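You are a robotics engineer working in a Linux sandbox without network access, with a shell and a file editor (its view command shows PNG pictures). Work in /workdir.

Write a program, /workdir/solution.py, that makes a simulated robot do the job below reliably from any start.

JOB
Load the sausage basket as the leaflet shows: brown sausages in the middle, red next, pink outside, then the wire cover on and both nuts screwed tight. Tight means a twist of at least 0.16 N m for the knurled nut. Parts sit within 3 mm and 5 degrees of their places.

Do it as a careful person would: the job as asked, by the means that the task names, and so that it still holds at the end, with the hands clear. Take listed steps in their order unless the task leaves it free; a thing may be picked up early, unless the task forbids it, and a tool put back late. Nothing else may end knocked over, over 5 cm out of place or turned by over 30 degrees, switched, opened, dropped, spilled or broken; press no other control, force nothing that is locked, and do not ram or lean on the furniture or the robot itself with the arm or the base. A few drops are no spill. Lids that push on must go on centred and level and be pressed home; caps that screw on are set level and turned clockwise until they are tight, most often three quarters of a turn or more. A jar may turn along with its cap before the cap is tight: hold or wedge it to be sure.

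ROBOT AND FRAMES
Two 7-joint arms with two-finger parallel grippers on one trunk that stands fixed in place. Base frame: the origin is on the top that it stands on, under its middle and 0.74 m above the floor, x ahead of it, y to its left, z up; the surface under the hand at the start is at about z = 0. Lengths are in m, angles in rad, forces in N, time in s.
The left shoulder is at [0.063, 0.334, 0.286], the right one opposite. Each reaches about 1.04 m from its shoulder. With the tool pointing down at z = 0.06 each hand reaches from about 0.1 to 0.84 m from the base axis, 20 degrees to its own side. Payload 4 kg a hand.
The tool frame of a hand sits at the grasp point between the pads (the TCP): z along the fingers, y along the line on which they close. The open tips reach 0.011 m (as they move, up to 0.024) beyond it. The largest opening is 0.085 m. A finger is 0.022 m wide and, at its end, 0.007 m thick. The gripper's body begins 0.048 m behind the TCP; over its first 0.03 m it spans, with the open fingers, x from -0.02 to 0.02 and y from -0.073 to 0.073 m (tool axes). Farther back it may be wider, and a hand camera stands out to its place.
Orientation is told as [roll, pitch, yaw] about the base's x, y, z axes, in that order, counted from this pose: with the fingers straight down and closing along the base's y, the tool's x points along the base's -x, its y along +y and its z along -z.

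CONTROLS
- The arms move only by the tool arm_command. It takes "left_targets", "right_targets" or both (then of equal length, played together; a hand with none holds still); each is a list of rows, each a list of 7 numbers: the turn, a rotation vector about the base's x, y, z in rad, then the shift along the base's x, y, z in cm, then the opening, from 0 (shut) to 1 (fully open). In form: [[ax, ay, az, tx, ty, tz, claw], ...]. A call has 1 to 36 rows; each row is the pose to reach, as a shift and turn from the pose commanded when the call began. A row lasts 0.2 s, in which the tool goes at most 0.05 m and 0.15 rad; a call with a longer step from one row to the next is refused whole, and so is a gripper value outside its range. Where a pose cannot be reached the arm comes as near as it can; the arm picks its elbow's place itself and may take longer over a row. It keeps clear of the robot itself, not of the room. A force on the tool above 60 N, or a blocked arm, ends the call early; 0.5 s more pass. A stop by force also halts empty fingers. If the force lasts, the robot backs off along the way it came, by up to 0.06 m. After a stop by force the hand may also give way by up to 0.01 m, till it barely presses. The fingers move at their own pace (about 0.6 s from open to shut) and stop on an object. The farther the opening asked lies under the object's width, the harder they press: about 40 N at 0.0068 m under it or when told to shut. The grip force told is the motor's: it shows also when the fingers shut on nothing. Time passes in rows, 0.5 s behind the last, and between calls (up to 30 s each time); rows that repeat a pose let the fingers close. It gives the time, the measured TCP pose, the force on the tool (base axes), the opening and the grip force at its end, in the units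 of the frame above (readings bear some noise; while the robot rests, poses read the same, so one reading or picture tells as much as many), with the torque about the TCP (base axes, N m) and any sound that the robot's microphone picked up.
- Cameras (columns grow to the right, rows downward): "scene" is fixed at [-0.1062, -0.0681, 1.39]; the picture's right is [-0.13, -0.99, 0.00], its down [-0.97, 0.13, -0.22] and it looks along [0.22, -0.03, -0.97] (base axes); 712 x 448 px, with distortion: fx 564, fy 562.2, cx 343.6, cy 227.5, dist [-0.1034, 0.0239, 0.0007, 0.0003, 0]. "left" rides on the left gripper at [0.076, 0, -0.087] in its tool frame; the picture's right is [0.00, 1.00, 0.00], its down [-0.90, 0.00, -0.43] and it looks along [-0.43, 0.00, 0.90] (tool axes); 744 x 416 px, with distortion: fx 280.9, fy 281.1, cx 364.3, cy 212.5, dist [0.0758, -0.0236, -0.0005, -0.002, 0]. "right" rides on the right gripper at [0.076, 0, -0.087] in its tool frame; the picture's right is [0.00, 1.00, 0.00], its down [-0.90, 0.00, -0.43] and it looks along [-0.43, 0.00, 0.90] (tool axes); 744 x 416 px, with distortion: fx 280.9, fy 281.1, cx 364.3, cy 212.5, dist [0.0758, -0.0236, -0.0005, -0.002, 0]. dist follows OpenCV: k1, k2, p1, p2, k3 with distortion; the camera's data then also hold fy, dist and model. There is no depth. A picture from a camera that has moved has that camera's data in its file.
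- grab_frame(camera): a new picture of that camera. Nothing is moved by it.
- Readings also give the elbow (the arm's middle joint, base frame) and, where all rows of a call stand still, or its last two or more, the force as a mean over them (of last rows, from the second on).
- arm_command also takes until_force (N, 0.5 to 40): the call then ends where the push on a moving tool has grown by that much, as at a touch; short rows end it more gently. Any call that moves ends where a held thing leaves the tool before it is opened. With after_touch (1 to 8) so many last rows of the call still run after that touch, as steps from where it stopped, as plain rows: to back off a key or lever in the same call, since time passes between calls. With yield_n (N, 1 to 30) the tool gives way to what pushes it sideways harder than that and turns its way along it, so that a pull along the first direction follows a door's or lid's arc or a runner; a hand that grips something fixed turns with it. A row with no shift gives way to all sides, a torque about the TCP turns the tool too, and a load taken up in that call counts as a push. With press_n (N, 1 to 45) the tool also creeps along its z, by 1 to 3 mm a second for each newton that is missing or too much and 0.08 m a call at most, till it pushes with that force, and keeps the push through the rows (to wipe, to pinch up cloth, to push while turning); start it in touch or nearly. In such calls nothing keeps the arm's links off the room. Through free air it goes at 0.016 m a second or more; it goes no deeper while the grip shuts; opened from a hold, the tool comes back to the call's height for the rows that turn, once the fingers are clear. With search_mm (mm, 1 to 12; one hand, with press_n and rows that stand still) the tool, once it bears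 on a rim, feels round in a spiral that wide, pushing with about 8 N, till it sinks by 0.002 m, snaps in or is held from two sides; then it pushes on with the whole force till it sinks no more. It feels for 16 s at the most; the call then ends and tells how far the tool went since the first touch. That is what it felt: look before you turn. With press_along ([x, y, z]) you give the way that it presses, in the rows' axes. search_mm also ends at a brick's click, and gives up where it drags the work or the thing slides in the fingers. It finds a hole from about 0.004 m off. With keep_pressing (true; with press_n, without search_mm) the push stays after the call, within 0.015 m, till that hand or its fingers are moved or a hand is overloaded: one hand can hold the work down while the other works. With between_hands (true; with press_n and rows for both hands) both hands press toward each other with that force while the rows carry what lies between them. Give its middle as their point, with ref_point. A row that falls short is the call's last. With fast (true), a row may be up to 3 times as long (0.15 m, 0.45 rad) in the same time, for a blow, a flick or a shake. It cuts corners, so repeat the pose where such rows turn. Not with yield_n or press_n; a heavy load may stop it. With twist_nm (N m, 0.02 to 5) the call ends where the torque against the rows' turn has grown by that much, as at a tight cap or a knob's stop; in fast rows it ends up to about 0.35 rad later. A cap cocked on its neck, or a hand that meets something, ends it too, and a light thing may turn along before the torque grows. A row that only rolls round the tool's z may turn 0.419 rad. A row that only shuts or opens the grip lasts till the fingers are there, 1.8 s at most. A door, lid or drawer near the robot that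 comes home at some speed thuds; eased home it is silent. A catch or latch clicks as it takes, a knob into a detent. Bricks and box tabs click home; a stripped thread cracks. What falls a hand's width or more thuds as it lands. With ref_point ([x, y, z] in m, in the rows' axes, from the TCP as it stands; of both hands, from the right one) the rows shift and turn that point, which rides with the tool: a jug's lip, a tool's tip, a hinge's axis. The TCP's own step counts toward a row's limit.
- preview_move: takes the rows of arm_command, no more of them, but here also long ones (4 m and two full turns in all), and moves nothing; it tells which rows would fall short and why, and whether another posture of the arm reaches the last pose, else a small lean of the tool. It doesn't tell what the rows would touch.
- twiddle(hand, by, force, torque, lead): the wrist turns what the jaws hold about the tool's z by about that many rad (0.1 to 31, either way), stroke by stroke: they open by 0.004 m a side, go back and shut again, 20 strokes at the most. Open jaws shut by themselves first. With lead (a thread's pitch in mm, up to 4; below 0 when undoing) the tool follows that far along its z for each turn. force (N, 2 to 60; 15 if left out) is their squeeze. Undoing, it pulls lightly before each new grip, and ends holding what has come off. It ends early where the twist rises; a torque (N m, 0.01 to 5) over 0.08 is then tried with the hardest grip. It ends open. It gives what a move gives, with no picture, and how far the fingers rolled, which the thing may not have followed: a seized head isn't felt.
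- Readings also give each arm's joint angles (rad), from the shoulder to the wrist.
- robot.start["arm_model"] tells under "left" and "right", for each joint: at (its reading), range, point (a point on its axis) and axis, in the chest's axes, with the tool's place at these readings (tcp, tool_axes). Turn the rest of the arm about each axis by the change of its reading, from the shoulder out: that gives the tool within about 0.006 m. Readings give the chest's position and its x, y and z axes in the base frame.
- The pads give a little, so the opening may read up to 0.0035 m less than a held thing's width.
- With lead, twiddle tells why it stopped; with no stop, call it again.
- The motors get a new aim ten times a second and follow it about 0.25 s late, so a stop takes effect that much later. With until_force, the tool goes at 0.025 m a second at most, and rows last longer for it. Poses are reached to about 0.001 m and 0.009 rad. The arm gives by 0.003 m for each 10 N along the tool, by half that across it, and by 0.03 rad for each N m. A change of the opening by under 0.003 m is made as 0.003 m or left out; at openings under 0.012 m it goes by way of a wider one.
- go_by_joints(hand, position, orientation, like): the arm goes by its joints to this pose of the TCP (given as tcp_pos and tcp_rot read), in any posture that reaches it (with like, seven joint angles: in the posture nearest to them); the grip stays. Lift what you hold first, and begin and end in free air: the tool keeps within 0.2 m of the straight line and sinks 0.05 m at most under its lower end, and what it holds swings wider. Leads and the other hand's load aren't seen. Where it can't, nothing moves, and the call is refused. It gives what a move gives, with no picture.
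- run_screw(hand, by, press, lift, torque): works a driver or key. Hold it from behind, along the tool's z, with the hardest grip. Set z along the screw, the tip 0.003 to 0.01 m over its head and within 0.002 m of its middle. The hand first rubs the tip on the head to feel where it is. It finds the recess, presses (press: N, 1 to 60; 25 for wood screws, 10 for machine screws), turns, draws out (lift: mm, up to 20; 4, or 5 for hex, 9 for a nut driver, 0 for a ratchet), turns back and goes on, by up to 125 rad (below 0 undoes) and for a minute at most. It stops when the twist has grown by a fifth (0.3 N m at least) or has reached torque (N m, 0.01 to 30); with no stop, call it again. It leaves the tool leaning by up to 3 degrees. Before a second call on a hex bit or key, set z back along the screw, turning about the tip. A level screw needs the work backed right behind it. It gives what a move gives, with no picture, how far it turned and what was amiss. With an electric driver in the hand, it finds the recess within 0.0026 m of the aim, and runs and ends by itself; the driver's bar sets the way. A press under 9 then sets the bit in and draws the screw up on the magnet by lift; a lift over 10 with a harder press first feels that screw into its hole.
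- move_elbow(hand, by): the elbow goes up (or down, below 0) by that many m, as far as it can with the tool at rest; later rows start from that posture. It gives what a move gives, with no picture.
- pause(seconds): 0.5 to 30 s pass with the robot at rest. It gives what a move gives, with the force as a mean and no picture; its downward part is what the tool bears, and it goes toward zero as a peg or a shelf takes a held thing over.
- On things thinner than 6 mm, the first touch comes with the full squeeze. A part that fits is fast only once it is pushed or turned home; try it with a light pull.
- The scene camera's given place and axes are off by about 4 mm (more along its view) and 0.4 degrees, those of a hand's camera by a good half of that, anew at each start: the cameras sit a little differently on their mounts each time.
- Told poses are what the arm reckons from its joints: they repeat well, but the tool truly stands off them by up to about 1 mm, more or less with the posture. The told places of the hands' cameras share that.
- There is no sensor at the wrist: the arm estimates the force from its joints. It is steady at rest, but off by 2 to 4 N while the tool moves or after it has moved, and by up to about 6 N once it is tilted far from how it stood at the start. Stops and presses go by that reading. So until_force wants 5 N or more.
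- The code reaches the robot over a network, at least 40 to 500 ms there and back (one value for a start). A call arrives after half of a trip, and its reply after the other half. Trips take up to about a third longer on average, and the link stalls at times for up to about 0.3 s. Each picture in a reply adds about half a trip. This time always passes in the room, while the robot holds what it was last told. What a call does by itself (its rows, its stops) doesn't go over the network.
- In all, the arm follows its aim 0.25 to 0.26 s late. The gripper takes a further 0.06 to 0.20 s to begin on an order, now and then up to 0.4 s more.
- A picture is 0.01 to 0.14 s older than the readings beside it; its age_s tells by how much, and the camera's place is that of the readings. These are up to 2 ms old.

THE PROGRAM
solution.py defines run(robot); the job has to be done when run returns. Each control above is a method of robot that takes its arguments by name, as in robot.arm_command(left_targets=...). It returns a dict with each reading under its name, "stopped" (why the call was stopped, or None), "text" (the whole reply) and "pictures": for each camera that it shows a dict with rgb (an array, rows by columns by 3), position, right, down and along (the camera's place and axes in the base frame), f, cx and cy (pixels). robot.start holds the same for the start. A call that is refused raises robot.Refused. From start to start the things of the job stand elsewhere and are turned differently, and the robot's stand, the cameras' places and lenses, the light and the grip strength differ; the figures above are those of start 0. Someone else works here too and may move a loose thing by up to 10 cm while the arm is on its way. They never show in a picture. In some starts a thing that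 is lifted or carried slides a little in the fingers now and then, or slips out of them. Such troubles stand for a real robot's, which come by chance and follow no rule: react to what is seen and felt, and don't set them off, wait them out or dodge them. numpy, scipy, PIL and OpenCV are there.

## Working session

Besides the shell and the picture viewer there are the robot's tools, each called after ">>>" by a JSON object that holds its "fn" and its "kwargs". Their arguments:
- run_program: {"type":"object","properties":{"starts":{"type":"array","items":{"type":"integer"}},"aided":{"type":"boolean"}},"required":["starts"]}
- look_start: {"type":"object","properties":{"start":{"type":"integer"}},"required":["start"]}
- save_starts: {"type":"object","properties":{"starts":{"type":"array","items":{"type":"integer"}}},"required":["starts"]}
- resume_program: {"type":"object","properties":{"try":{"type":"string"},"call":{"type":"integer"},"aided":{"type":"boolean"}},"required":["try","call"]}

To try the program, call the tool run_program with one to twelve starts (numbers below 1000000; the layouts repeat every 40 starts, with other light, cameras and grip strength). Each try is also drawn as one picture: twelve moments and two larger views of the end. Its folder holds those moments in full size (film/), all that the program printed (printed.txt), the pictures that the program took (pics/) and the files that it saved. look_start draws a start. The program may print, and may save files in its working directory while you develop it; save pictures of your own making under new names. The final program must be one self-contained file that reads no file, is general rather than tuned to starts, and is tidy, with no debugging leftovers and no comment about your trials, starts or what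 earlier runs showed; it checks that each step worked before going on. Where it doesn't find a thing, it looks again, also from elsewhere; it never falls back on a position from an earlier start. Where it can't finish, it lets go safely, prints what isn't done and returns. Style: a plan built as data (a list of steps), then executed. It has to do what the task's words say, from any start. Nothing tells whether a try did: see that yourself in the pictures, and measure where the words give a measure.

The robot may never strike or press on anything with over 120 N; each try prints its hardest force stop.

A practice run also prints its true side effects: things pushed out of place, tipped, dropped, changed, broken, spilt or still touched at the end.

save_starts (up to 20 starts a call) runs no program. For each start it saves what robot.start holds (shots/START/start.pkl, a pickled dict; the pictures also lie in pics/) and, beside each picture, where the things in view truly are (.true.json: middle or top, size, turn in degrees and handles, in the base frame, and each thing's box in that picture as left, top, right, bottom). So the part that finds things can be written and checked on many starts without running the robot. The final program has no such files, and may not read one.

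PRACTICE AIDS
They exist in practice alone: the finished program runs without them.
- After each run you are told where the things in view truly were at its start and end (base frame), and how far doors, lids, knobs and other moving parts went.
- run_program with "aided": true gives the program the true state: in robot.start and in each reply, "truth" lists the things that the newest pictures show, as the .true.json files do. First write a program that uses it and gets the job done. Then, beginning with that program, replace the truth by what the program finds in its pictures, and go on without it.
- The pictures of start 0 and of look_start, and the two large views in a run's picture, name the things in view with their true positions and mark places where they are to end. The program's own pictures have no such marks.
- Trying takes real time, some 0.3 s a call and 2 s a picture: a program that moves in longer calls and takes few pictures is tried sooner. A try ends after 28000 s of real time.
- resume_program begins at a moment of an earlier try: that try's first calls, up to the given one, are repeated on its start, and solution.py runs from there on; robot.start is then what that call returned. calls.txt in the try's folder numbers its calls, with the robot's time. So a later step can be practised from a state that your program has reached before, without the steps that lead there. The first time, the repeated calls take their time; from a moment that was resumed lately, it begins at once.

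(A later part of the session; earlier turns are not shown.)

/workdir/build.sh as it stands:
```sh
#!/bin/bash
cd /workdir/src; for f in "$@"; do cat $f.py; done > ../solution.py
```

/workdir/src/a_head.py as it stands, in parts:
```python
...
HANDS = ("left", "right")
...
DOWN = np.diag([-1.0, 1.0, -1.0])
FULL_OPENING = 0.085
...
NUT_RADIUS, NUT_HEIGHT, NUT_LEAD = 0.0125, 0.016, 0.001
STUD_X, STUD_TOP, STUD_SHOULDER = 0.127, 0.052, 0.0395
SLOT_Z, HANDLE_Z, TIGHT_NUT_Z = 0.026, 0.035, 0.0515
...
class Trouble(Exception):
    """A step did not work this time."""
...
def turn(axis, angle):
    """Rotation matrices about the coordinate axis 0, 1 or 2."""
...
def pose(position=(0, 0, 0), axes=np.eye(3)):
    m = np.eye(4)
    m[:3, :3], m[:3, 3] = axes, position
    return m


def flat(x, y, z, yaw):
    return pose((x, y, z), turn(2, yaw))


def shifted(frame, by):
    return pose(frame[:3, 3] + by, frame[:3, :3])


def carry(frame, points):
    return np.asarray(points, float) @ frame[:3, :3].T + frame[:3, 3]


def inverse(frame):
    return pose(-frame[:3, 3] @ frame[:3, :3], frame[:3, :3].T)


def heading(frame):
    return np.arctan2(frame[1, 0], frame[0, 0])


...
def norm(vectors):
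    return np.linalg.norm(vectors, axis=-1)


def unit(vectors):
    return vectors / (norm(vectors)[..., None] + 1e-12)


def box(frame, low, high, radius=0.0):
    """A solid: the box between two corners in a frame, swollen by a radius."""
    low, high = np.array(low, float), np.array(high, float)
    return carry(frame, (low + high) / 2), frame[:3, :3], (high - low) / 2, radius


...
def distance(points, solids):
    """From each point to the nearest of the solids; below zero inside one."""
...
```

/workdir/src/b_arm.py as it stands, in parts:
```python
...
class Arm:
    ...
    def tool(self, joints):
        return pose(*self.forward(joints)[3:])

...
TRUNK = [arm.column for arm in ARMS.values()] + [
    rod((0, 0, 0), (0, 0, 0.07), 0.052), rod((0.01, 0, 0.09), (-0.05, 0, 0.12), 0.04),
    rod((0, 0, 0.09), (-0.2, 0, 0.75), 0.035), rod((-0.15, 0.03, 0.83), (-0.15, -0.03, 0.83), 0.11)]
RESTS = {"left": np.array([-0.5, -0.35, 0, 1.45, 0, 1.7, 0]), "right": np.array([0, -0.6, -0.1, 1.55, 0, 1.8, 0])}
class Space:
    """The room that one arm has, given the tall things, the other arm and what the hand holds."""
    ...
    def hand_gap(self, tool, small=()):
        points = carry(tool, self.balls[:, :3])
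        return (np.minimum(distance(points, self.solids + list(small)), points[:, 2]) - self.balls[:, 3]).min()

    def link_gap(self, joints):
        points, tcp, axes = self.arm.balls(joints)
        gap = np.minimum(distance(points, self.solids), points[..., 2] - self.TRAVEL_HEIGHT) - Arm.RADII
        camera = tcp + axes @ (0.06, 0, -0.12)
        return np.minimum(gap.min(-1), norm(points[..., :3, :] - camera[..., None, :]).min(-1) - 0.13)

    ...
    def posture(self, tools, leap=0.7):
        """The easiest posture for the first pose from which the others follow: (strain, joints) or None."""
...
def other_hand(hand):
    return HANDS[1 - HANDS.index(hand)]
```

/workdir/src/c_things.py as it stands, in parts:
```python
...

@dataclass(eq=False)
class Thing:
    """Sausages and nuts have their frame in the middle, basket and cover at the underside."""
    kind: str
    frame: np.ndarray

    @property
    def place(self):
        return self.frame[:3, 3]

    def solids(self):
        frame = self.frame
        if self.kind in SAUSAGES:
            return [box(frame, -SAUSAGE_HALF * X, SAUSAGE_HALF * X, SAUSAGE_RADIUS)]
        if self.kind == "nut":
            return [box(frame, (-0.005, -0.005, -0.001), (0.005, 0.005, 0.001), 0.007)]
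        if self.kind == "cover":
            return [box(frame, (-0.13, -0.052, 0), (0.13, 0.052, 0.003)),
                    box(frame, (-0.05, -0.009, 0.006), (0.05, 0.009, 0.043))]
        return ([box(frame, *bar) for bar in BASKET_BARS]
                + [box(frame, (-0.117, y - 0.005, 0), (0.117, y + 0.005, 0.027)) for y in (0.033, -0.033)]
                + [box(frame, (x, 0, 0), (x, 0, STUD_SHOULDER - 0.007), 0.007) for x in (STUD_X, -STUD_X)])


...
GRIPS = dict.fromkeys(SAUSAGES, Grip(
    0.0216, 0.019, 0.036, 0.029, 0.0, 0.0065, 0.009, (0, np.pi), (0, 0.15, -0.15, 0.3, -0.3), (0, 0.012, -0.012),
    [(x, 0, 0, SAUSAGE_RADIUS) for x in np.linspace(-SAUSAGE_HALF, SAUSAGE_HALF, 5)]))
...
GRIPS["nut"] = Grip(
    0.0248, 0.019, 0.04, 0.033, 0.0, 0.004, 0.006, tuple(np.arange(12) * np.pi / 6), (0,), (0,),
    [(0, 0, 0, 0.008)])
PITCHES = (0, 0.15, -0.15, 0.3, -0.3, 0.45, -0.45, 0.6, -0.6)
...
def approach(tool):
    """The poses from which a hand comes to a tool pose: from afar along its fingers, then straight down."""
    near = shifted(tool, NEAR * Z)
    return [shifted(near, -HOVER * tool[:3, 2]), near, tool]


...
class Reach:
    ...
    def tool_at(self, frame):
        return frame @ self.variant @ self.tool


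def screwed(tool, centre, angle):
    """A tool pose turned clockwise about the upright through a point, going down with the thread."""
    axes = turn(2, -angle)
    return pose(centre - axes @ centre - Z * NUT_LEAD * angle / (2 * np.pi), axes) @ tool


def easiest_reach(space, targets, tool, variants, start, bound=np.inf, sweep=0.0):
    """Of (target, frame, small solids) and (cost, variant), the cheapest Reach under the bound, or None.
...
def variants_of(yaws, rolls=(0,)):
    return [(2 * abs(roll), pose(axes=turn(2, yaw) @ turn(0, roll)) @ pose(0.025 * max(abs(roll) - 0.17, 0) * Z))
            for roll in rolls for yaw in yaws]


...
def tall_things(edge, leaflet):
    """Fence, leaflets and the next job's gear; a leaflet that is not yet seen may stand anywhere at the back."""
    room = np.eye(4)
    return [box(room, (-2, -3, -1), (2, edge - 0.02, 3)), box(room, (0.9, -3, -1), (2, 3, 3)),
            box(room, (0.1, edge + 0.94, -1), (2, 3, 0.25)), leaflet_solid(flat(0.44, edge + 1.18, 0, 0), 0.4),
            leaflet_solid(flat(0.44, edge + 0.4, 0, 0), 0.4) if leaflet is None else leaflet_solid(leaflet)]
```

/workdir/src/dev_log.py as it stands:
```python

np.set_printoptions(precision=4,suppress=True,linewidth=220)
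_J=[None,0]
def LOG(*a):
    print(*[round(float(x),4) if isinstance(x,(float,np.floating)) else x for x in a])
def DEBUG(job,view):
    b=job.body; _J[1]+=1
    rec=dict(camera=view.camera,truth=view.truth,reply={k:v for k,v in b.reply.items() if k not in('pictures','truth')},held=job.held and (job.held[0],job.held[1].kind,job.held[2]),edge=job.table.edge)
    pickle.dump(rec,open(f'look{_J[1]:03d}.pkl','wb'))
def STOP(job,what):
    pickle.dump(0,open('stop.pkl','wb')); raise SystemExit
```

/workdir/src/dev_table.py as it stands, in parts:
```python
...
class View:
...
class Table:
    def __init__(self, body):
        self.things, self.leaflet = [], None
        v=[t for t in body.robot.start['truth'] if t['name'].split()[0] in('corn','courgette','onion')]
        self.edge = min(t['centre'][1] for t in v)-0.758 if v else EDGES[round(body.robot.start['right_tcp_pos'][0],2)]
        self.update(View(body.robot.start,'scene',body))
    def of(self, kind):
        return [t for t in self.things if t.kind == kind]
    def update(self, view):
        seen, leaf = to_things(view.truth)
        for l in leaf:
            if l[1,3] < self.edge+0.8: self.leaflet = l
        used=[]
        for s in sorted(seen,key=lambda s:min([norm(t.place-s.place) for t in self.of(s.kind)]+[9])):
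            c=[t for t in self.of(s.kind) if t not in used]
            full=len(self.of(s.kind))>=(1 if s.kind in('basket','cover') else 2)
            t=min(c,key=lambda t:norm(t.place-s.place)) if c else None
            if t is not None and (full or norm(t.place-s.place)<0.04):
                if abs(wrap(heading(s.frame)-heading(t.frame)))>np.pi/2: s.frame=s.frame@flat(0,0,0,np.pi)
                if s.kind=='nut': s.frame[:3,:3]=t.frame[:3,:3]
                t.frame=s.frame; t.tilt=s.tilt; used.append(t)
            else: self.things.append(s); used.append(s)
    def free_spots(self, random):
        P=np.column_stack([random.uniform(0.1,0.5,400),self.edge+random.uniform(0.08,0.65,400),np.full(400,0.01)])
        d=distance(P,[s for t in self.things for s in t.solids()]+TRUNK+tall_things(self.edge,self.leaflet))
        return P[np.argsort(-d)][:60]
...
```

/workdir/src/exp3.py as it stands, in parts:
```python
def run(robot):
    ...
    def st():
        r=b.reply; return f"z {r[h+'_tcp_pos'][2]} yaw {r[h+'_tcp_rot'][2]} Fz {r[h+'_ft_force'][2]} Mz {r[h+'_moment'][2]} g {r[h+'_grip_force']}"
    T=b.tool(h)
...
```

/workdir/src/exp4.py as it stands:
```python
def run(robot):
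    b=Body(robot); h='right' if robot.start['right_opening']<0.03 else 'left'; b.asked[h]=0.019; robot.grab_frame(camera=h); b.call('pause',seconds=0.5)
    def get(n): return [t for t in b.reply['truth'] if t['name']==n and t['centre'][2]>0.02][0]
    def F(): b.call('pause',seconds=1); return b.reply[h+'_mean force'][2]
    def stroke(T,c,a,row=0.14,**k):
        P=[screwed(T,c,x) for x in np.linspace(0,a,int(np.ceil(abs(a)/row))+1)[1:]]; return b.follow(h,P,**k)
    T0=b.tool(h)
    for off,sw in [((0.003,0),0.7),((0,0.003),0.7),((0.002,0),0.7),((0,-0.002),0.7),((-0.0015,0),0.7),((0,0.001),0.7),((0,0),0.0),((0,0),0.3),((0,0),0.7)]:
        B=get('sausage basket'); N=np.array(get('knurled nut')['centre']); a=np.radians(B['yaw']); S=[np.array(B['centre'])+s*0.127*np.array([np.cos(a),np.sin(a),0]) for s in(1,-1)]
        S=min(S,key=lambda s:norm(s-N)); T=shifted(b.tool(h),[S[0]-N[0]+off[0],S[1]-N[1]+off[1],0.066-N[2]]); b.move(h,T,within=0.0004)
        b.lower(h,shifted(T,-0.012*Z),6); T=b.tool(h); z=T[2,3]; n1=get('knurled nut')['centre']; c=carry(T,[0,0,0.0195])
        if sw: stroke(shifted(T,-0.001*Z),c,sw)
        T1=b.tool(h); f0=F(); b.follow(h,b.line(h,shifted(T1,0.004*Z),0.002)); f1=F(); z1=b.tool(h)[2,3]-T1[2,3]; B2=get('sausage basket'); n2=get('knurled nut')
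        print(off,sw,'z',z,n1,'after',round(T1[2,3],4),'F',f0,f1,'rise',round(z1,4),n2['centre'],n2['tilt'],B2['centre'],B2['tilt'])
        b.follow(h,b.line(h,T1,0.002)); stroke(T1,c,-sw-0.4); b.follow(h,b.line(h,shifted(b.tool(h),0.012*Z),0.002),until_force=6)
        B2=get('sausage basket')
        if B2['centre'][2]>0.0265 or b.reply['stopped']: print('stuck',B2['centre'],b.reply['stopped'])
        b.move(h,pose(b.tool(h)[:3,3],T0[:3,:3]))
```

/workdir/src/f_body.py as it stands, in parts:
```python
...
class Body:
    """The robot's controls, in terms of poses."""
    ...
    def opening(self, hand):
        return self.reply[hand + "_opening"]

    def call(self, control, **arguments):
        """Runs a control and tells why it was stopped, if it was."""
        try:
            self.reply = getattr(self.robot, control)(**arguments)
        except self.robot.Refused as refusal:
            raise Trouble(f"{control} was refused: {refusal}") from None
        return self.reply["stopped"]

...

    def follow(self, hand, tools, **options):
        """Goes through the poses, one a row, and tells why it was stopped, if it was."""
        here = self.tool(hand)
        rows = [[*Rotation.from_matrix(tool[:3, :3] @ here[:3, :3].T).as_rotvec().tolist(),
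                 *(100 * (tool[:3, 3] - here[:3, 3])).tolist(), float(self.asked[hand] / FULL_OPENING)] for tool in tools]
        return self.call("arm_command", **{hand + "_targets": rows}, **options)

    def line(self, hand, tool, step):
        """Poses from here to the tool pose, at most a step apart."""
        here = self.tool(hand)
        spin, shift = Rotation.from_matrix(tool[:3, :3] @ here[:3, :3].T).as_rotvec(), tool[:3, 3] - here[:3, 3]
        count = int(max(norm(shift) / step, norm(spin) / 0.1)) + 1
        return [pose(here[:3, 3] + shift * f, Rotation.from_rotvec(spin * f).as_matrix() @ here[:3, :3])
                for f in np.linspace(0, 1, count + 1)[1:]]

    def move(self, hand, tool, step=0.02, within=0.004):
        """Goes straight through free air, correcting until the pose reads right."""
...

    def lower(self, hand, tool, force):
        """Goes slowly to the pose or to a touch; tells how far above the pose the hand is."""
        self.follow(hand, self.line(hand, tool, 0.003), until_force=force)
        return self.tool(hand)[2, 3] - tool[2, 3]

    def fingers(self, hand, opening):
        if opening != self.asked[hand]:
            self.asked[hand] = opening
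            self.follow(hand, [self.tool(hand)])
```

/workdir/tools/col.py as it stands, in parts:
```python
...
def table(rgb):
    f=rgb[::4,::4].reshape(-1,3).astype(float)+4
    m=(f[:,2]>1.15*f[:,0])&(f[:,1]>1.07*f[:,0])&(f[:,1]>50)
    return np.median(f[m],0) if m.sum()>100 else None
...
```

>>> {"fn": "resume_program", "kwargs": {"try": "runs/011_start13", "call": 196, "aided": true}}

```text
start 13: the program ran to its end; ended at 481 s after 106 calls; force stops 0; side effects: sb nut0 is still touched; picture: runs/017_start13/film.png
truly, at the start (base frame, m): sausage basket middle [0.223, -0.462, 0.026], turned -82.0 degrees; pork sausage middle [0.412, -0.218, 0.012], turned -168.0 degrees; chorizo sausage middle [0.204, -0.169, 0.02], turned 38.0 degrees; beef sausage middle [0.28, -0.215, 0.02], turned 0.0 degrees; beef sausage middle [0.268, -0.735, 0.02], turned -5.0 degrees; chorizo sausage middle [0.208, -0.725, 0.02], turned -10.0 degrees; pork sausage middle [0.131, -0.683, 0.02], turned 145.0 degrees; wire cover middle [0.397, -0.535, 0.022], turned -90.0 degrees; knurled nut middle [0.457, -0.216, 0.008], turned 69.0 degrees; knurled nut middle [0.424, -0.737, 0.008], turned 34.0 degrees; meat board middle [0.208, -0.725, 0.004], turned -100.0 degrees; courgette slice middle [0.406, -0.072, 0.022], turned -130.0 degrees; corn wheel middle [0.406, 0.003, 0.023], turned -170.0 degrees; corn wheel middle [0.33, -0.072, 0.023], turned 110.0 degrees; onion slice middle [0.33, 0.003, 0.02], turned 70.0 degrees; onion slice middle [0.406, 0.078, 0.02], turned 150.0 degrees
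truly, at the end (base frame, m): sausage basket middle [0.223, -0.464, 0.026], turned -82.0 degrees; pork sausage middle [0.237, -0.559, 0.026], turned 98.0 degrees; chorizo sausage middle [0.216, -0.408, 0.026], turned -82.0 degrees; beef sausage middle [0.226, -0.483, 0.026], turned -82.0 degrees; beef sausage middle [0.221, -0.445, 0.026], turned -82.0 degrees; chorizo sausage middle [0.233, -0.521, 0.026], turned -82.0 degrees; pork sausage middle [0.21, -0.37, 0.026], turned 98.0 degrees; wire cover middle [0.223, -0.464, 0.061], turned -82.0 degrees; knurled nut middle [0.24, -0.59, 0.072], turned 24.0 degrees; knurled nut middle [0.424, -0.737, 0.008], turned 34.0 degrees; meat board middle [0.208, -0.725, 0.004], turned -100.0 degrees; leaflet middle [0.615, -0.473, 0.133], turned -89.0 degrees; meat board middle [0.28, -0.215, 0.004], turned -90.0 degrees
(0.003, 0) 0.7 z 0.0786 [0.243, -0.588, 0.059] after 0.0787 F 2.72 -1.42 rise 0.003 [0.245, -0.587, 0.063] 5 [0.223, -0.462, 0.026] 0
(0, 0.003) 0.7 z 0.0789 [0.24, -0.584, 0.06] after 0.0788 F 2.51 -1.25 rise 0.0027 [0.242, -0.584, 0.063] 4 [0.223, -0.462, 0.026] 0
(0.002, 0) 0.7 z 0.0782 [0.243, -0.588, 0.059] after 0.0786 F 2.53 -1.97 rise 0.0021 [0.244, -0.588, 0.062] 4 [0.223, -0.462, 0.026] 0
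(0, -0.002) 0.7 z 0.0763 [0.239, -0.587, 0.058] after 0.0761 F 1.92 -1.01 rise 0.0025 [0.242, -0.586, 0.061] 17 [0.223, -0.464, 0.026] 0
(-0.0015, 0) 0.7 z 0.0771 [0.238, -0.59, 0.059] after 0.0772 F 4.4 -0.89 rise 0.0028 [0.242, -0.589, 0.062] 17 [0.223, -0.464, 0.026] 0
(0, 0.001) 0.7 z 0.0771 [0.24, -0.589, 0.059] after 0.0772 F 3.91 -1.1 rise 0.0029 [0.244, -0.587, 0.062] 17 [0.223, -0.464, 0.026] 0
(0, 0) 0.0 z 0.0772 [0.24, -0.589, 0.059] after 0.0772 F 1.64 -0.17 rise 0.0034 [0.24, -0.59, 0.063] 16 [0.223, -0.464, 0.026] 0
(0, 0) 0.3 z 0.0782 [0.241, -0.591, 0.061] after 0.0781 F 3.37 0.46 rise 0.0031 [0.241, -0.59, 0.064] 15 [0.223, -0.464, 0.026] 0
(0, 0) 0.7 z 0.0771 [0.24, -0.59, 0.059] after 0.077 F 2.43 -1.07 rise 0.0032 [0.243, -0.589, 0.063] 15 [0.223, -0.464, 0.026] 0
```

```bash
cd /workdir/src; python - <<'E'
s=open('exp4.py').read()
s=s.replace("    T0=b.tool(h)\n","    b.fingers(h,0); T0=b.tool(h); S0=np.array(get('sausage basket')['centre'])\n")
a=s.index("    for off,sw in"); e=s.index("        b.lower(")
s=s[:a]+"""    for off,sw in [((0,0),0.0),((0,0),0.3),((0,0),0.7),((0.001,0),0.7),((0,0.001),0.7),((-0.001,0),0.7),((0,-0.001),0.7),((0.0015,0),0.7),((0,0.0015),0.7),((-0.0015,0),0.7),((0,-0.0015),0.7),((0.002,0),0.7)]:
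        T=shifted(T0,[off[0],off[1],-0.019]); b.move(h,T,within=0.0004)
"""+s[e:]
open('exp4.py','w').write(s)
E
cd ..; ./build.sh a_head b_arm c_things f_body dev_log exp4
```

```text
(no output)
```

>>> {"fn": "resume_program", "kwargs": {"try": "runs/011_start13", "call": 196, "aided": true}}

```text
start 13: the program crashed; ended at 331 s after 12 calls; force stops 0; side effects: sb nut0 is still touched; picture: runs/018_start13/film.png
truly, at the start (base frame, m): sausage basket middle [0.223, -0.462, 0.026], turned -82.0 degrees; pork sausage middle [0.412, -0.218, 0.012], turned -168.0 degrees; chorizo sausage middle [0.204, -0.169, 0.02], turned 38.0 degrees; beef sausage middle [0.28, -0.215, 0.02], turned 0.0 degrees; beef sausage middle [0.268, -0.735, 0.02], turned -5.0 degrees; chorizo sausage middle [0.208, -0.725, 0.02], turned -10.0 degrees; pork sausage middle [0.131, -0.683, 0.02], turned 145.0 degrees; wire cover middle [0.397, -0.535, 0.022], turned -90.0 degrees; knurled nut middle [0.457, -0.216, 0.008], turned 69.0 degrees; knurled nut middle [0.424, -0.737, 0.008], turned 34.0 degrees; meat board middle [0.208, -0.725, 0.004], turned -100.0 degrees; courgette slice middle [0.406, -0.072, 0.022], turned -130.0 degrees; corn wheel middle [0.406, 0.003, 0.023], turned -170.0 degrees; corn wheel middle [0.33, -0.072, 0.023], turned 110.0 degrees; onion slice middle [0.33, 0.003, 0.02], turned 70.0 degrees; onion slice middle [0.406, 0.078, 0.02], turned 150.0 degrees
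truly, at the end (base frame, m): 
(0, 0) 0.0 z 0.0765 [0.24, -0.588, 0.057] after 0.0765 F 1.5 0.39 rise 0.0037 [0.24, -0.588, 0.061] 0 [0.223, -0.462, 0.026] 0
Traceback (most recent call last):
  File "solution.py", line 516, in run
    B2=get('sausage basket')
  File "solution.py", line 504, in get
    def get(n): return [t for t in b.reply['truth'] if t['name']==n and t['centre'][2]>0.02][0]
                       ~~~~~~~~~~~~~~~~~~~~~~~~~~~~~~~~~~~~~~~~~~~~~~~~~~~~~~~~~~~~~~~~~~~~~^^^
IndexError: list index out of range
```

```bash
cd /workdir/src; python - <<'E'
s=open('exp4.py').read()
s=s.replace("    def get(n): return [t for t in b.reply['truth'] if t['name']==n and t['centre'][2]>0.02][0]","""    def get(n):
        for f in (lambda:b.reply,lambda:robot.grab_frame(camera=h),lambda:robot.grab_frame(camera='scene')):
            L=[t for t in f().get('truth',[]) if t['name']==n and t['centre'][2]>0.02]
            if L: return L[0]
        return dict(centre=[0,0,0],tilt=-1)""")
open('exp4.py','w').write(s)
E
cd ..; ./build.sh a_head b_arm c_things f_body dev_log exp4; tail -5 runs/018_start13/calls.txt
```

```text
204 324.9 s arm_command
205 326.6 s pause
206 327.8 s arm_command
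207 329.1 s arm_command
208 331.0 s arm_command
```

>>> {"fn": "resume_program", "kwargs": {"try": "runs/011_start13", "call": 196, "aided": true}}

```text
start 13: the program ran to its end; ended at 531 s after 140 calls; force stops 0; side effects: sb nut0 is still touched; picture: runs/019_start13/film.png
truly, at the start (base frame, m): sausage basket middle [0.223, -0.462, 0.026], turned -82.0 degrees; pork sausage middle [0.412, -0.218, 0.012], turned -168.0 degrees; chorizo sausage middle [0.204, -0.169, 0.02], turned 38.0 degrees; beef sausage middle [0.28, -0.215, 0.02], turned 0.0 degrees; beef sausage middle [0.268, -0.735, 0.02], turned -5.0 degrees; chorizo sausage middle [0.208, -0.725, 0.02], turned -10.0 degrees; pork sausage middle [0.131, -0.683, 0.02], turned 145.0 degrees; wire cover middle [0.397, -0.535, 0.022], turned -90.0 degrees; knurled nut middle [0.457, -0.216, 0.008], turned 69.0 degrees; knurled nut middle [0.424, -0.737, 0.008], turned 34.0 degrees; meat board middle [0.208, -0.725, 0.004], turned -100.0 degrees; courgette slice middle [0.406, -0.072, 0.022], turned -130.0 degrees; corn wheel middle [0.406, 0.003, 0.023], turned -170.0 degrees; corn wheel middle [0.33, -0.072, 0.023], turned 110.0 degrees; onion slice middle [0.33, 0.003, 0.02], turned 70.0 degrees; onion slice middle [0.406, 0.078, 0.02], turned 150.0 degrees
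truly, at the end (base frame, m): sausage basket middle [0.221, -0.462, 0.026], turned -83.0 degrees; pork sausage middle [0.232, -0.557, 0.026], turned 98.0 degrees; chorizo sausage middle [0.215, -0.406, 0.026], turned -83.0 degrees; beef sausage middle [0.223, -0.481, 0.026], turned -82.0 degrees; beef sausage middle [0.219, -0.444, 0.026], turned -83.0 degrees; chorizo sausage middle [0.228, -0.519, 0.026], turned -83.0 degrees; pork sausage middle [0.209, -0.368, 0.026], turned 98.0 degrees; wire cover middle [0.221, -0.462, 0.061], turned -83.0 degrees; knurled nut middle [0.243, -0.587, 0.071], turned 23.0 degrees; knurled nut middle [0.424, -0.737, 0.008], turned 34.0 degrees; meat board middle [0.208, -0.725, 0.004], turned -100.0 degrees; leaflet middle [0.615, -0.473, 0.133], turned -89.0 degrees; meat board middle [0.28, -0.215, 0.004], turned -90.0 degrees
(0, 0) 0.0 z 0.0766 [0.24, -0.588, 0.057] after 0.0766 F 0.71 -0.31 rise 0.0037 [0.24, -0.588, 0.061] 0 [0.223, -0.462, 0.026] 0
(0, 0) 0.3 z 0.0765 [0.24, -0.588, 0.057] after 0.0763 F 4.04 -8.21 rise 0.0001 [0.24, -0.588, 0.057] 0 [0.223, -0.462, 0.026] 0
(0, 0) 0.7 z 0.0766 [0.24, -0.588, 0.057] after 0.0764 F 2.7 -8.2 rise -0.0001 [0.241, -0.588, 0.057] 0 [0.223, -0.462, 0.026] 0
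(0.001, 0) 0.7 z 0.0769 [0.24, -0.588, 0.057] after 0.0765 F 0.59 -8.3 rise 0.0009 [0.242, -0.588, 0.058] 0 [0.224, -0.462, 0.026] 0
(0, 0.001) 0.7 z 0.0781 [0.241, -0.588, 0.057] after 0.0783 F -0.48 -9.71 rise 0.0002 [0.241, -0.588, 0.057] 0 [0.223, -0.462, 0.026] 0
(-0.001, 0) 0.7 z 0.0794 [0.239, -0.588, 0.057] after 0.0792 F 0.58 -8.67 rise 0.0008 [0.24, -0.588, 0.058] 0 [0.223, -0.462, 0.026] 0
(0, -0.001) 0.7 z 0.0796 [0.239, -0.589, 0.057] after 0.0795 F 3.41 -8.58 rise 0.0005 [0.241, -0.588, 0.057] 0 [0.223, -0.463, 0.026] 0
(0.0015, 0) 0.7 z 0.0821 [0.241, -0.588, 0.06] after 0.0821 F 3.31 -0.11 rise 0.0025 [0.243, -0.587, 0.062] 1 [0.222, -0.463, 0.026] 0
(0, 0.0015) 0.7 z 0.082 [0.24, -0.586, 0.06] after 0.082 F 4.83 0.67 rise 0.0033 [0.241, -0.586, 0.063] 1 [0.222, -0.463, 0.026] 0
(-0.0015, 0) 0.7 z 0.0813 [0.239, -0.588, 0.057] after 0.081 F 3.23 -6.96 rise 0.0001 [0.239, -0.588, 0.057] 0 [0.222, -0.462, 0.026] 0
(0, -0.0015) 0.7 z 0.0826 [0.239, -0.588, 0.057] after 0.0825 F 3.46 -7.56 rise 0.0002 [0.24, -0.588, 0.057] 0 [0.223, -0.462, 0.026] 0
(0.002, 0) 0.7 z 0.0852 [0.241, -0.587, 0.06] after 0.0852 F 3.64 -1.26 rise 0.0033 [0.243, -0.586, 0.063] 1 [0.221, -0.462, 0.026] 0
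```

```bash
cd /workdir/src && python - <<'E'
s=open('f_body.py').read()
a=s.index("    def follow("); b=s.index("    def line(")
s=s[:a]+'''    def follow(self, hand, tools, opening=None, **options):
        """Sets the fingers, then goes through the poses, one a row; tells why it was stopped, if it was."""
        here = self.tool(hand)
        if opening not in (None, self.asked[hand]):
            self.asked[hand], tools = opening, [here, *tools]
        rows = [[*Rotation.from_matrix(tool[:3, :3] @ here[:3, :3].T).as_rotvec().tolist(),
                 *(100 * (tool[:3, 3] - here[:3, 3])).tolist(), float(self.asked[hand] / FULL_OPENING)] for tool in tools]
        return self.call("arm_command", **{hand + "_targets": rows}, **options) if rows else None

'''+s[b:]
a=s.index("    def lower(")
s=s[:a]+'''    def lower(self, hand, tool, force):
        """Goes slowly down to the pose or to a touch; tells how far above the pose the hand is."""
        for _ in range(2):
            stop = self.follow(hand, self.line(hand, tool, 0.003), until_force=force)
            short = self.tool(hand)[2, 3] - tool[2, 3]
            if not stop or short < 0.003 or self.push(hand) > 4:
                break
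        return short

    def push(self, hand):
        """The upward force on the resting tool."""
        self.call("pause", seconds=0.6)
        return self.reply[hand + "_mean force"][2]

    def fingers(self, hand, opening):
        self.follow(hand, [], opening)

'''
open('f_body.py','w').write(s)
s=open('c_things.py').read()
s=s.replace("0.0216, 0.019, 0.036","0.0223, 0.0195, 0.036").replace("0.0248, 0.019, 0.04, 0.033","0.0248, 0.0, 0.04, 0.033")
s=s.replace('''    kind: str
    frame: np.ndarray
''','''    kind: str
    frame: np.ndarray
    turned: float = None    # how far a nut is screwed on, once its thread has caught
    tight: bool = False
''')
open('c_things.py','w').write(s)
E
cat > g_job.py <<'E'

# ---------------------------------------------------------------- the job

SWEEPS = (3.0, 2.0, 1.4, 1.0, 0.6)
START_TURN, RUN_DOWN, MOST_TURN = 0.5, 5.7 * 2 * np.pi, 8 * 2 * np.pi
TIGHT_TWIST = 0.22
NUDGES = 0.0013 * np.array([(0, 0, 0), (0, 0, 0), (1, 0, 0), (-1, 0, 0), (0, 1, 0), (0, -1, 0)])


@dataclass
class Hold:
    hand: str
    thing: Thing
    in_hand: np.ndarray     # the thing's frame in the tool frame


class Job:
    def __init__(self, robot):
        self.robot, self.body = robot, Body(robot)
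        self.table = Table(self.body)
        self.hold = None

    # ---- looking

    def look(self, camera):
        view = View(self.robot.grab_frame(camera=camera), camera, self.body)
        hold = self.hold
        if hold:
            hold.thing.frame = self.body.tool(hold.hand) @ hold.in_hand
        self.table.update(view)
        if hold:
            now = inverse(self.body.tool(hold.hand)) @ hold.thing.frame
            now[:3, :3] = hold.in_hand[:3, :3]; now[1,3]=0
            if norm(now[:3,3]-hold.in_hand[:3,3])>0.0012: hold.in_hand = now
        DEBUG(self,view)

    def survey(self):
        for y, x in itertools.product((0.17, 0.55), (0.12, 0.4)):
            self.view_of(np.array([x, self.table.edge + y, 0]))
        self.look('scene')

    def view_of(self, point, height=0.4):
        options = []
        for hand in HANDS:
            space = self.space(hand, 0.04)
            for yaw, lean in itertools.product(np.arange(8) * np.pi / 4, (0, 0.25, 0.5, -0.2)):
                axes = turn(2, yaw) @ turn(1, lean) @ DOWN
                sight = axes @ unit(np.array([-0.2, 0, 1]))
                tool = pose(point + sight * height / sight[2] - axes @ (0.076, 0, -0.087), axes)
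                found = space.hand_gap(tool) > 0.04 and space.posture([tool])
                if found:
                    options.append((found[0] + 2 * (1 + sight[2]) + 0.1 * norm(found[1] - self.body.joints(hand)), hand, found[1]))
        _, hand, joints = min(options, key=lambda o: o[0])
        self.travel(hand, joints)
        self.look(hand)

    # ---- moving

    def space(self, hand, opening):
        """The room for planning a hand's work, with the other arm at rest."""
        return Space(hand, self.table.tall(), RESTS[other_hand(hand)], opening)

    def travel(self, hand, joints):
        """Takes one hand to a posture, after the other has gone to rest."""
        body, hold = self.body, self.hold
        for who, goal in ((other_hand(hand), RESTS[other_hand(hand)]), (hand, joints)):
            if abs(body.joints(who) - goal).max() > (0.02 if who == hand else 0.15):
                load = GRIPS[hold.thing.kind].load(hold.in_hand) if hold and hold.hand == who else ()
                body.travel(who, goal, Space(who, self.table.tall(), body.joints(other_hand(who)), body.opening(who), load))

    def rise(self):
        """Brings both hands up from among the things."""
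        for hand in HANDS:
            tool = self.body.tool(hand)
            if tool[2, 3] < 0.115:
                self.body.follow(hand, self.body.line(hand, shifted(tool, 0.025 * Z), 0.01))
                tool = self.body.tool(hand)
                back = max(0.125 - tool[2, 3], 0) / tool[2, 2] * tool[:3, 2]
                self.body.follow(hand, self.body.line(hand, shifted(tool, back), 0.02))

    # ---- choosing

    def way_to_take(self, hand, things, tool, bound=np.inf, sweep=0.0):
        grip = GRIPS[things[0].kind]
        return easiest_reach(self.space(hand, grip.ready), [(t, t.frame, self.table.solids(t)) for t in things], tool,
                             variants_of(grip.yaws, grip.rolls), self.body.joints(hand), bound, sweep)

    def way_to_put(self, hand, thing, goals, tool, bound=np.inf):
        grip, small = GRIPS[thing.kind], self.table.solids(thing)
        sweep = START_TURN if thing.kind == "nut" and goals[0].base else 0.0
        return easiest_reach(self.space(hand, grip.release), [(goal, goal.frame, small) for goal in goals], tool,
                             variants_of(grip.yaws, grip.rolls[:3]), self.body.joints(hand), bound, sweep)

    def transfer(self, things, goals, bound=np.inf):
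        """The easiest hand and way to take one of the things so that it can be put at one of the goals."""
        grip, best = GRIPS[things[0].kind], None
        for shift, pitch, hand in itertools.product(grip.shifts, PITCHES, HANDS):
            cost, tool = 1.5 * abs(pitch) + 30 * abs(shift), grip.tool(pitch, shift)
            put = self.way_to_put(hand, things[0], goals, tool, bound - cost)
            take = put and self.way_to_take(hand, things, tool, bound - cost - put.cost)
            if take:
                best, bound = (hand, take), cost + put.cost + take.cost
        return best

    # ---- handling

    def come_to(self, hand, reach):
        """Brings the open fingers down round a thing, looking twice on the way; gives the approach."""
        thing, body = reach.target, self.body
        planned = reach.tool_at(thing.frame)
        body.fingers(hand, GRIPS[thing.kind].ready)
        self.travel(hand, reach.joints)
        for within in (0.004, 0.0008):
            self.look(hand)
            tools = approach(reach.tool_at(thing.frame))
            if thing not in self.table.things or apart(tools[2], planned):
                raise Trouble(f"the {thing.kind} is not where it was")
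            body.move(hand, tools[1], within=within)
        if body.lower(hand, tools[2], 8) > 0.005:
            raise Trouble(f"something is in the fingers' way at the {thing.kind}")
        return tools

    def take(self, hand, reach):
        thing, body = reach.target, self.body
        tools = self.come_to(hand, reach)
        body.fingers(hand, GRIPS[thing.kind].squeeze)
        in_hand = inverse(body.tool(hand)) @ thing.frame @ reach.variant
        in_hand[1, 3] = 0
        self.hold = Hold(hand, thing, in_hand)
        LOG('take',hand,thing.kind,body.opening(hand),body.reply[hand+'_grip_force'],reach.cost,reach.tool[0,2])
        self.check_hold()
        body.move(hand, tools[1], step=0.01)
        body.move(hand, tools[0])

    def check_hold(self):
        hold = self.hold
        if abs(self.body.opening(hold.hand) - GRIPS[hold.thing.kind].width) > 0.002:
            self.hold = None
            self.body.fingers(hold.hand, GRIPS[hold.thing.kind].ready)
            raise Trouble(f"the {hold.thing.kind} is not in the fingers")

    def bring(self, goals):
        """Carries the held thing to just above the easiest of the goals; gives its Reach, or None if there is none."""
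        hold, body = self.hold, self.body
        for _ in range(3):
            reach = self.way_to_put(hold.hand, hold.thing, goals, inverse(hold.in_hand))
            if not reach:
                return None
            planned = reach.tool_at(reach.target.frame)
            self.travel(hold.hand, reach.joints)
            self.check_hold()
            self.look(hold.hand)
            if not apart(self.aim(reach), planned):
                body.move(hold.hand, approach(self.aim(reach))[1])
                return reach
        raise Trouble("the goal keeps changing")

    def aim(self, reach):
        """The tool pose that puts the held thing at its goal, by the newest look."""
        return reach.target.frame @ reach.variant @ inverse(self.hold.in_hand)

    def let_go(self):
        hand, grip, body = self.hold.hand, GRIPS[self.hold.thing.kind], self.body
        self.hold.thing.frame, self.hold = body.tool(hand) @ self.hold.in_hand, None
        self.withdraw(hand, grip)

    def withdraw(self, hand, grip):
        body = self.body
        body.fingers(hand, grip.release)
        tools = approach(body.tool(hand))
        body.move(hand, tools[1], step=0.01)
        body.fingers(hand, grip.ready)
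        body.move(hand, tools[0])
        self.look(hand)

    def set_down(self, spots):
        """Puts the held thing on one of the free spots of the table."""
        reach = self.bring(spots)
        if not reach:
            raise Trouble(f"no free spot for the {self.hold.thing.kind}")
        self.body.lower(self.hold.hand, shifted(self.aim(reach), -0.002 * Z), 6)
        self.let_go()

    def fit(self, reach):
        """Lowers the held thing into its seat, aiming anew until it goes home."""
        hold, body = self.hold, self.body
        for nudge in NUDGES:
            self.look(hold.hand)
            self.check_hold()
            tool = self.aim(reach)
            if apart(approach(tool)[1], body.tool(hold.hand)):
                raise Trouble("the basket is not where it was")
            tool = shifted(tool, reach.target.frame[:3, :3] @ nudge)
            body.move(hold.hand, shifted(tool, 0.02 * Z), within=0.0004)
            short = body.lower(hold.hand, shifted(tool, -0.002 * Z), 6) - 0.002
            LOG('fit',hold.thing.kind,short,body.reply[hold.hand+'_ft_force'])
            if short < 0.004 and (hold.thing.kind != "nut" or self.start_thread()):
                return True
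            body.move(hold.hand, approach(tool)[1], step=0.005)
        return False

    def start_thread(self):
        """Turns the nut a little on the stud, and tries with a light pull whether the thread has caught."""
        hand, body = self.hold.hand, self.body
        start = body.tool(hand)
        centre = (start @ self.hold.in_hand)[:3, 3]
        body.follow(hand, stroke(shifted(start, -0.001 * Z), centre, 0, START_TURN))
        pressed, push = body.tool(hand), body.push(hand)
        body.follow(hand, body.line(hand, shifted(pressed, 0.004 * Z), 0.002))
        pull, rise = body.push(hand), body.tool(hand)[2, 3] - pressed[2, 3]
        LOG('pull',push,pull,rise)
        if push - pull > 6.5 and pull < -3.5:
            self.hold.thing.turned = START_TURN
            body.follow(hand, body.line(hand, pressed, 0.002))
            return True
        body.follow(hand, stroke(start, centre, START_TURN, -0.1))
        return False

    # ---- the steps

    def seats(self, step):
        return [Goal(seat, self.table.basket) for seat in step.seats]

    def open_seats(self, step):
        return [goal for goal in self.seats(step) if not any(step.check(t, goal) for t in self.table.of(step.kind))]

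    def put_on(self, step):
        """Fills one of the step's open seats."""
        goals = self.open_seats(step)
        if self.hold and self.hold.thing.kind != step.kind:
            self.set_down(self.table.free_spots(self.hold.thing))
        if not self.hold:
            things = [t for t in self.table.of(step.kind) if not any(step.check(t, goal) for goal in self.seats(step))]
            if not things:
                self.survey()
                raise Trouble(f"no loose {step.kind} was to be seen")
            way = self.transfer(things, goals)
            if not way:
                return self.relay(things, goals)
            self.take(*way)
        reach = self.bring(goals)
        if reach and self.fit(reach):
            self.let_go()
        else:
            self.set_down(self.table.free_spots(self.hold.thing))

    def relay(self, things, goals):
        """Where no single grip serves both ends, moves a thing to a spot from which one does."""
        for spot in self.table.free_spots(things[0]):
            way = self.transfer([Thing(things[0].kind, spot.frame)], goals, 3) and self.transfer(things, [spot])
            if way:
                LOG('relay',spot.frame[:3,3])
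                self.take(*way)
                return self.set_down([spot])
        raise Trouble(f"no hand gets the {things[0].kind} to the basket")

    def tighten(self, step):
        """Screws one nut down, stroke by stroke, till the twist has risen and the fingers slip."""
        nut, grip, body = next(t for t in self.table.of("nut") if not t.tight), GRIPS["nut"], self.body
        bound, way = np.inf, None
        for sweep, pitch, hand in itertools.product(SWEEPS, PITCHES, HANDS):
            cost = 2 / sweep + 1.5 * abs(pitch)
            reach = self.way_to_take(hand, [nut], grip.tool(pitch), bound - cost, sweep)
            if reach:
                bound, way = cost + reach.cost, (hand, reach)
        if not way:
            raise Trouble("no hand can turn the nut")
        hand, reach = way
        LOG('tighten',hand,reach.sweep,reach.tool[0,2],bound,reach.joints)
        start, space = self.come_to(hand, reach)[2], self.space(hand, grip.release)
        centre, angle, stops = nut.place.copy(), 0.0, []
        while not nut.tight and nut.turned < MOST_TURN:
            if angle:
                body.follow(hand, stroke(start, centre, angle, 0), grip.release)
            body.fingers(hand, grip.squeeze)
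            if abs(body.opening(hand) - grip.width) > 0.002 or space.link_gap(body.joints(hand)) < 0.005:
                break
            last = sum(stops[-4:]) >= 3
            feeling = nut.turned >= RUN_DOWN and not last
            sweep = min(reach.sweep, 1.0 if feeling or last else max(RUN_DOWN - nut.turned, 0.5))
            stop = body.follow(hand, stroke(start, centre, 0, sweep), **({"twist_nm": TIGHT_TWIST} if feeling else {}))
            angle = (heading(start) - heading(body.tool(hand)) + 0.5) % (2 * np.pi) - 0.5
            if stop and not feeling:
                break
            stops += [bool(stop)] * feeling
            start = shifted(start, -Z * NUT_LEAD * angle / (2 * np.pi) * (nut.turned < RUN_DOWN))
            nut.turned, nut.tight = nut.turned + angle, last
        LOG('turned',nut.turned,nut.tight,stops,body.joints(hand),space.link_gap(body.joints(hand)))
        self.withdraw(hand, grip)
        if not nut.tight:
            raise Trouble("the nut did not come tight")

    def recover(self):
        if self.hold:
            try:
                self.check_hold()
            except Trouble as trouble:
                print(trouble)
        if not self.hold:
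            for hand in HANDS:
                self.body.fingers(hand, max(self.body.asked[hand], 0.033))
        self.rise()


def stroke(tool, centre, first, last):
    """The poses of a clockwise turn about a nut, between two angles."""
    return [screwed(tool, centre, a) for a in np.linspace(first, last, int(abs(last - first) / 0.135) + 2)[1:]]


def apart(a, b):
    """Whether two poses differ so much that a way planned for one does not serve for the other."""
    return norm(a[:3, 3] - b[:3, 3]) > 0.018 or abs(a[:3, :3] - b[:3, :3]).max() > 0.25


def sits(thing, goal):
    off = inverse(goal.frame) @ thing.frame
    return norm(off[:2, 3]) < 0.003 and abs(off[2, 3]) < 0.004


def is_started(nut, goal):
    return nut.turned is not None and norm((nut.place - goal.frame[:3, 3])[:2]) < 0.004


def is_tight(nut, goal):
    return is_started(nut, goal) and nut.tight


@dataclass
class Step:
    name: str
    kind: str
    seats: list     # frames on the basket
    action: object
    check: object


def slots(x):
    return [flat(side * x, 0, SLOT_Z, np.pi / 2) for side in (1, -1)]


STUDS = [flat(side * STUD_X, 0, 0.057, 0) for side in (1, -1)]
PLAN = [
    Step("brown sausages in the middle", "brown", slots(0.019), Job.put_on, sits),
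    Step("red sausages next to them", "red", slots(0.057), Job.put_on, sits),
    Step("pink sausages outside", "pink", slots(0.095), Job.put_on, sits),
    Step("wire cover on the studs", "cover", [flat(0, 0, STUD_SHOULDER, 0)], Job.put_on, sits),
    Step("nuts started on the studs", "nut", STUDS, Job.put_on, is_started),
    Step("nuts screwed tight", "nut", STUDS, Job.tighten, is_tight),
]


def run(robot):
    job = Job(robot)
    job.survey()
    for step in PLAN:
        for attempt in range(6):
            if not job.open_seats(step):
                break
            try:
                step.action(job, step)
            except Trouble as trouble:
                LOG('TROUBLE',job.body.reply['time'],step.name, trouble)
                job.recover()
    for hand in HANDS:
        job.travel(hand, RESTS[hand])
    job.look('scene')
    LOG('END',[s.name for s in PLAN if job.open_seats(s)])
E
python - <<'E'
s=open('c_things.py').read()
s=s.replace('''@dataclass
class Grip:''','''@dataclass(eq=False)
class Goal:
    """Where a thing is to go: a frame on another thing or, without one, on the table."""
    seat: np.ndarray
    base: Thing = None

    @property
    def frame(self):
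        return self.base.frame @ self.seat if self.base else self.seat


@dataclass
class Grip:''')
open('c_things.py','w').write(s)
s=open('dev_table.py').read()
a=s.index("    def free_spots"); b=s.index("EDGES=")
s=s[:a]+'''    @property
    def basket(self): return self.of('basket')[0]
    def tall(self): return tall_things(self.edge,self.leaflet)
    def solids(self, but=None): return [s for t in self.things if t is not but for s in t.solids()]
    def free_spots(self, thing):
        random=np.random.default_rng(1); out=[]
        B=[box(flat(*b['centre'],np.radians(b['yaw'])),-np.array(b['size'])/2,np.array(b['size'])/2) for b in self.boards.values()]
        S=self.solids(thing)+TRUNK+self.tall()+B
        for i in range(600):
            f=flat(random.uniform(0.08,0.55),self.edge+random.uniform(0.08,0.62),{'nut':0.008,'cover':0}.get(thing.kind,0.0115),random.uniform(0,np.pi))
            if distance(carry(f,np.array(GRIPS[thing.kind].outline,float)[:,:3]),S).min()>0.035: out.append(Goal(f))
        return sorted(out,key=lambda g:norm(g.frame[:3,3]-self.basket.place-0.1*X))[:25]
'''+s[b:]
s=s.replace("self.things, self.leaflet = [], None","self.things, self.leaflet, self.boards = [], None, {}")
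s=s.replace("        used=[]\n","        used=[]\n        for t in view.truth:\n            if t['name']=='meat board': self.boards[round(t['centre'][1],1)]=t\n")
s=s.replace("t.frame=s.frame; t.tilt","t.frame=s.frame; t.tilt")
open('dev_table.py','w').write(s)
s=open('dev_log.py').read()
s=s.replace("held=job.held and (job.held[0],job.held[1].kind,job.held[2])","held=job.hold and (job.hold.hand,job.hold.thing.kind,job.hold.in_hand)")
s=s.replace("    print(*[round","    open('log.txt','a').write(' '.join(str(round(float(x),4) if isinstance(x,(float,np.floating)) else x) for x in a)+'\\n')\n    if a[0] in('TROUBLE','END','relay'): print(*[round")
open('dev_log.py','w').write(s)
E
cd ..; ./build.sh a_head b_arm c_things f_body dev_truth dev_table dev_log g_job; python -c "import solution"
```

```text
(no output)
```

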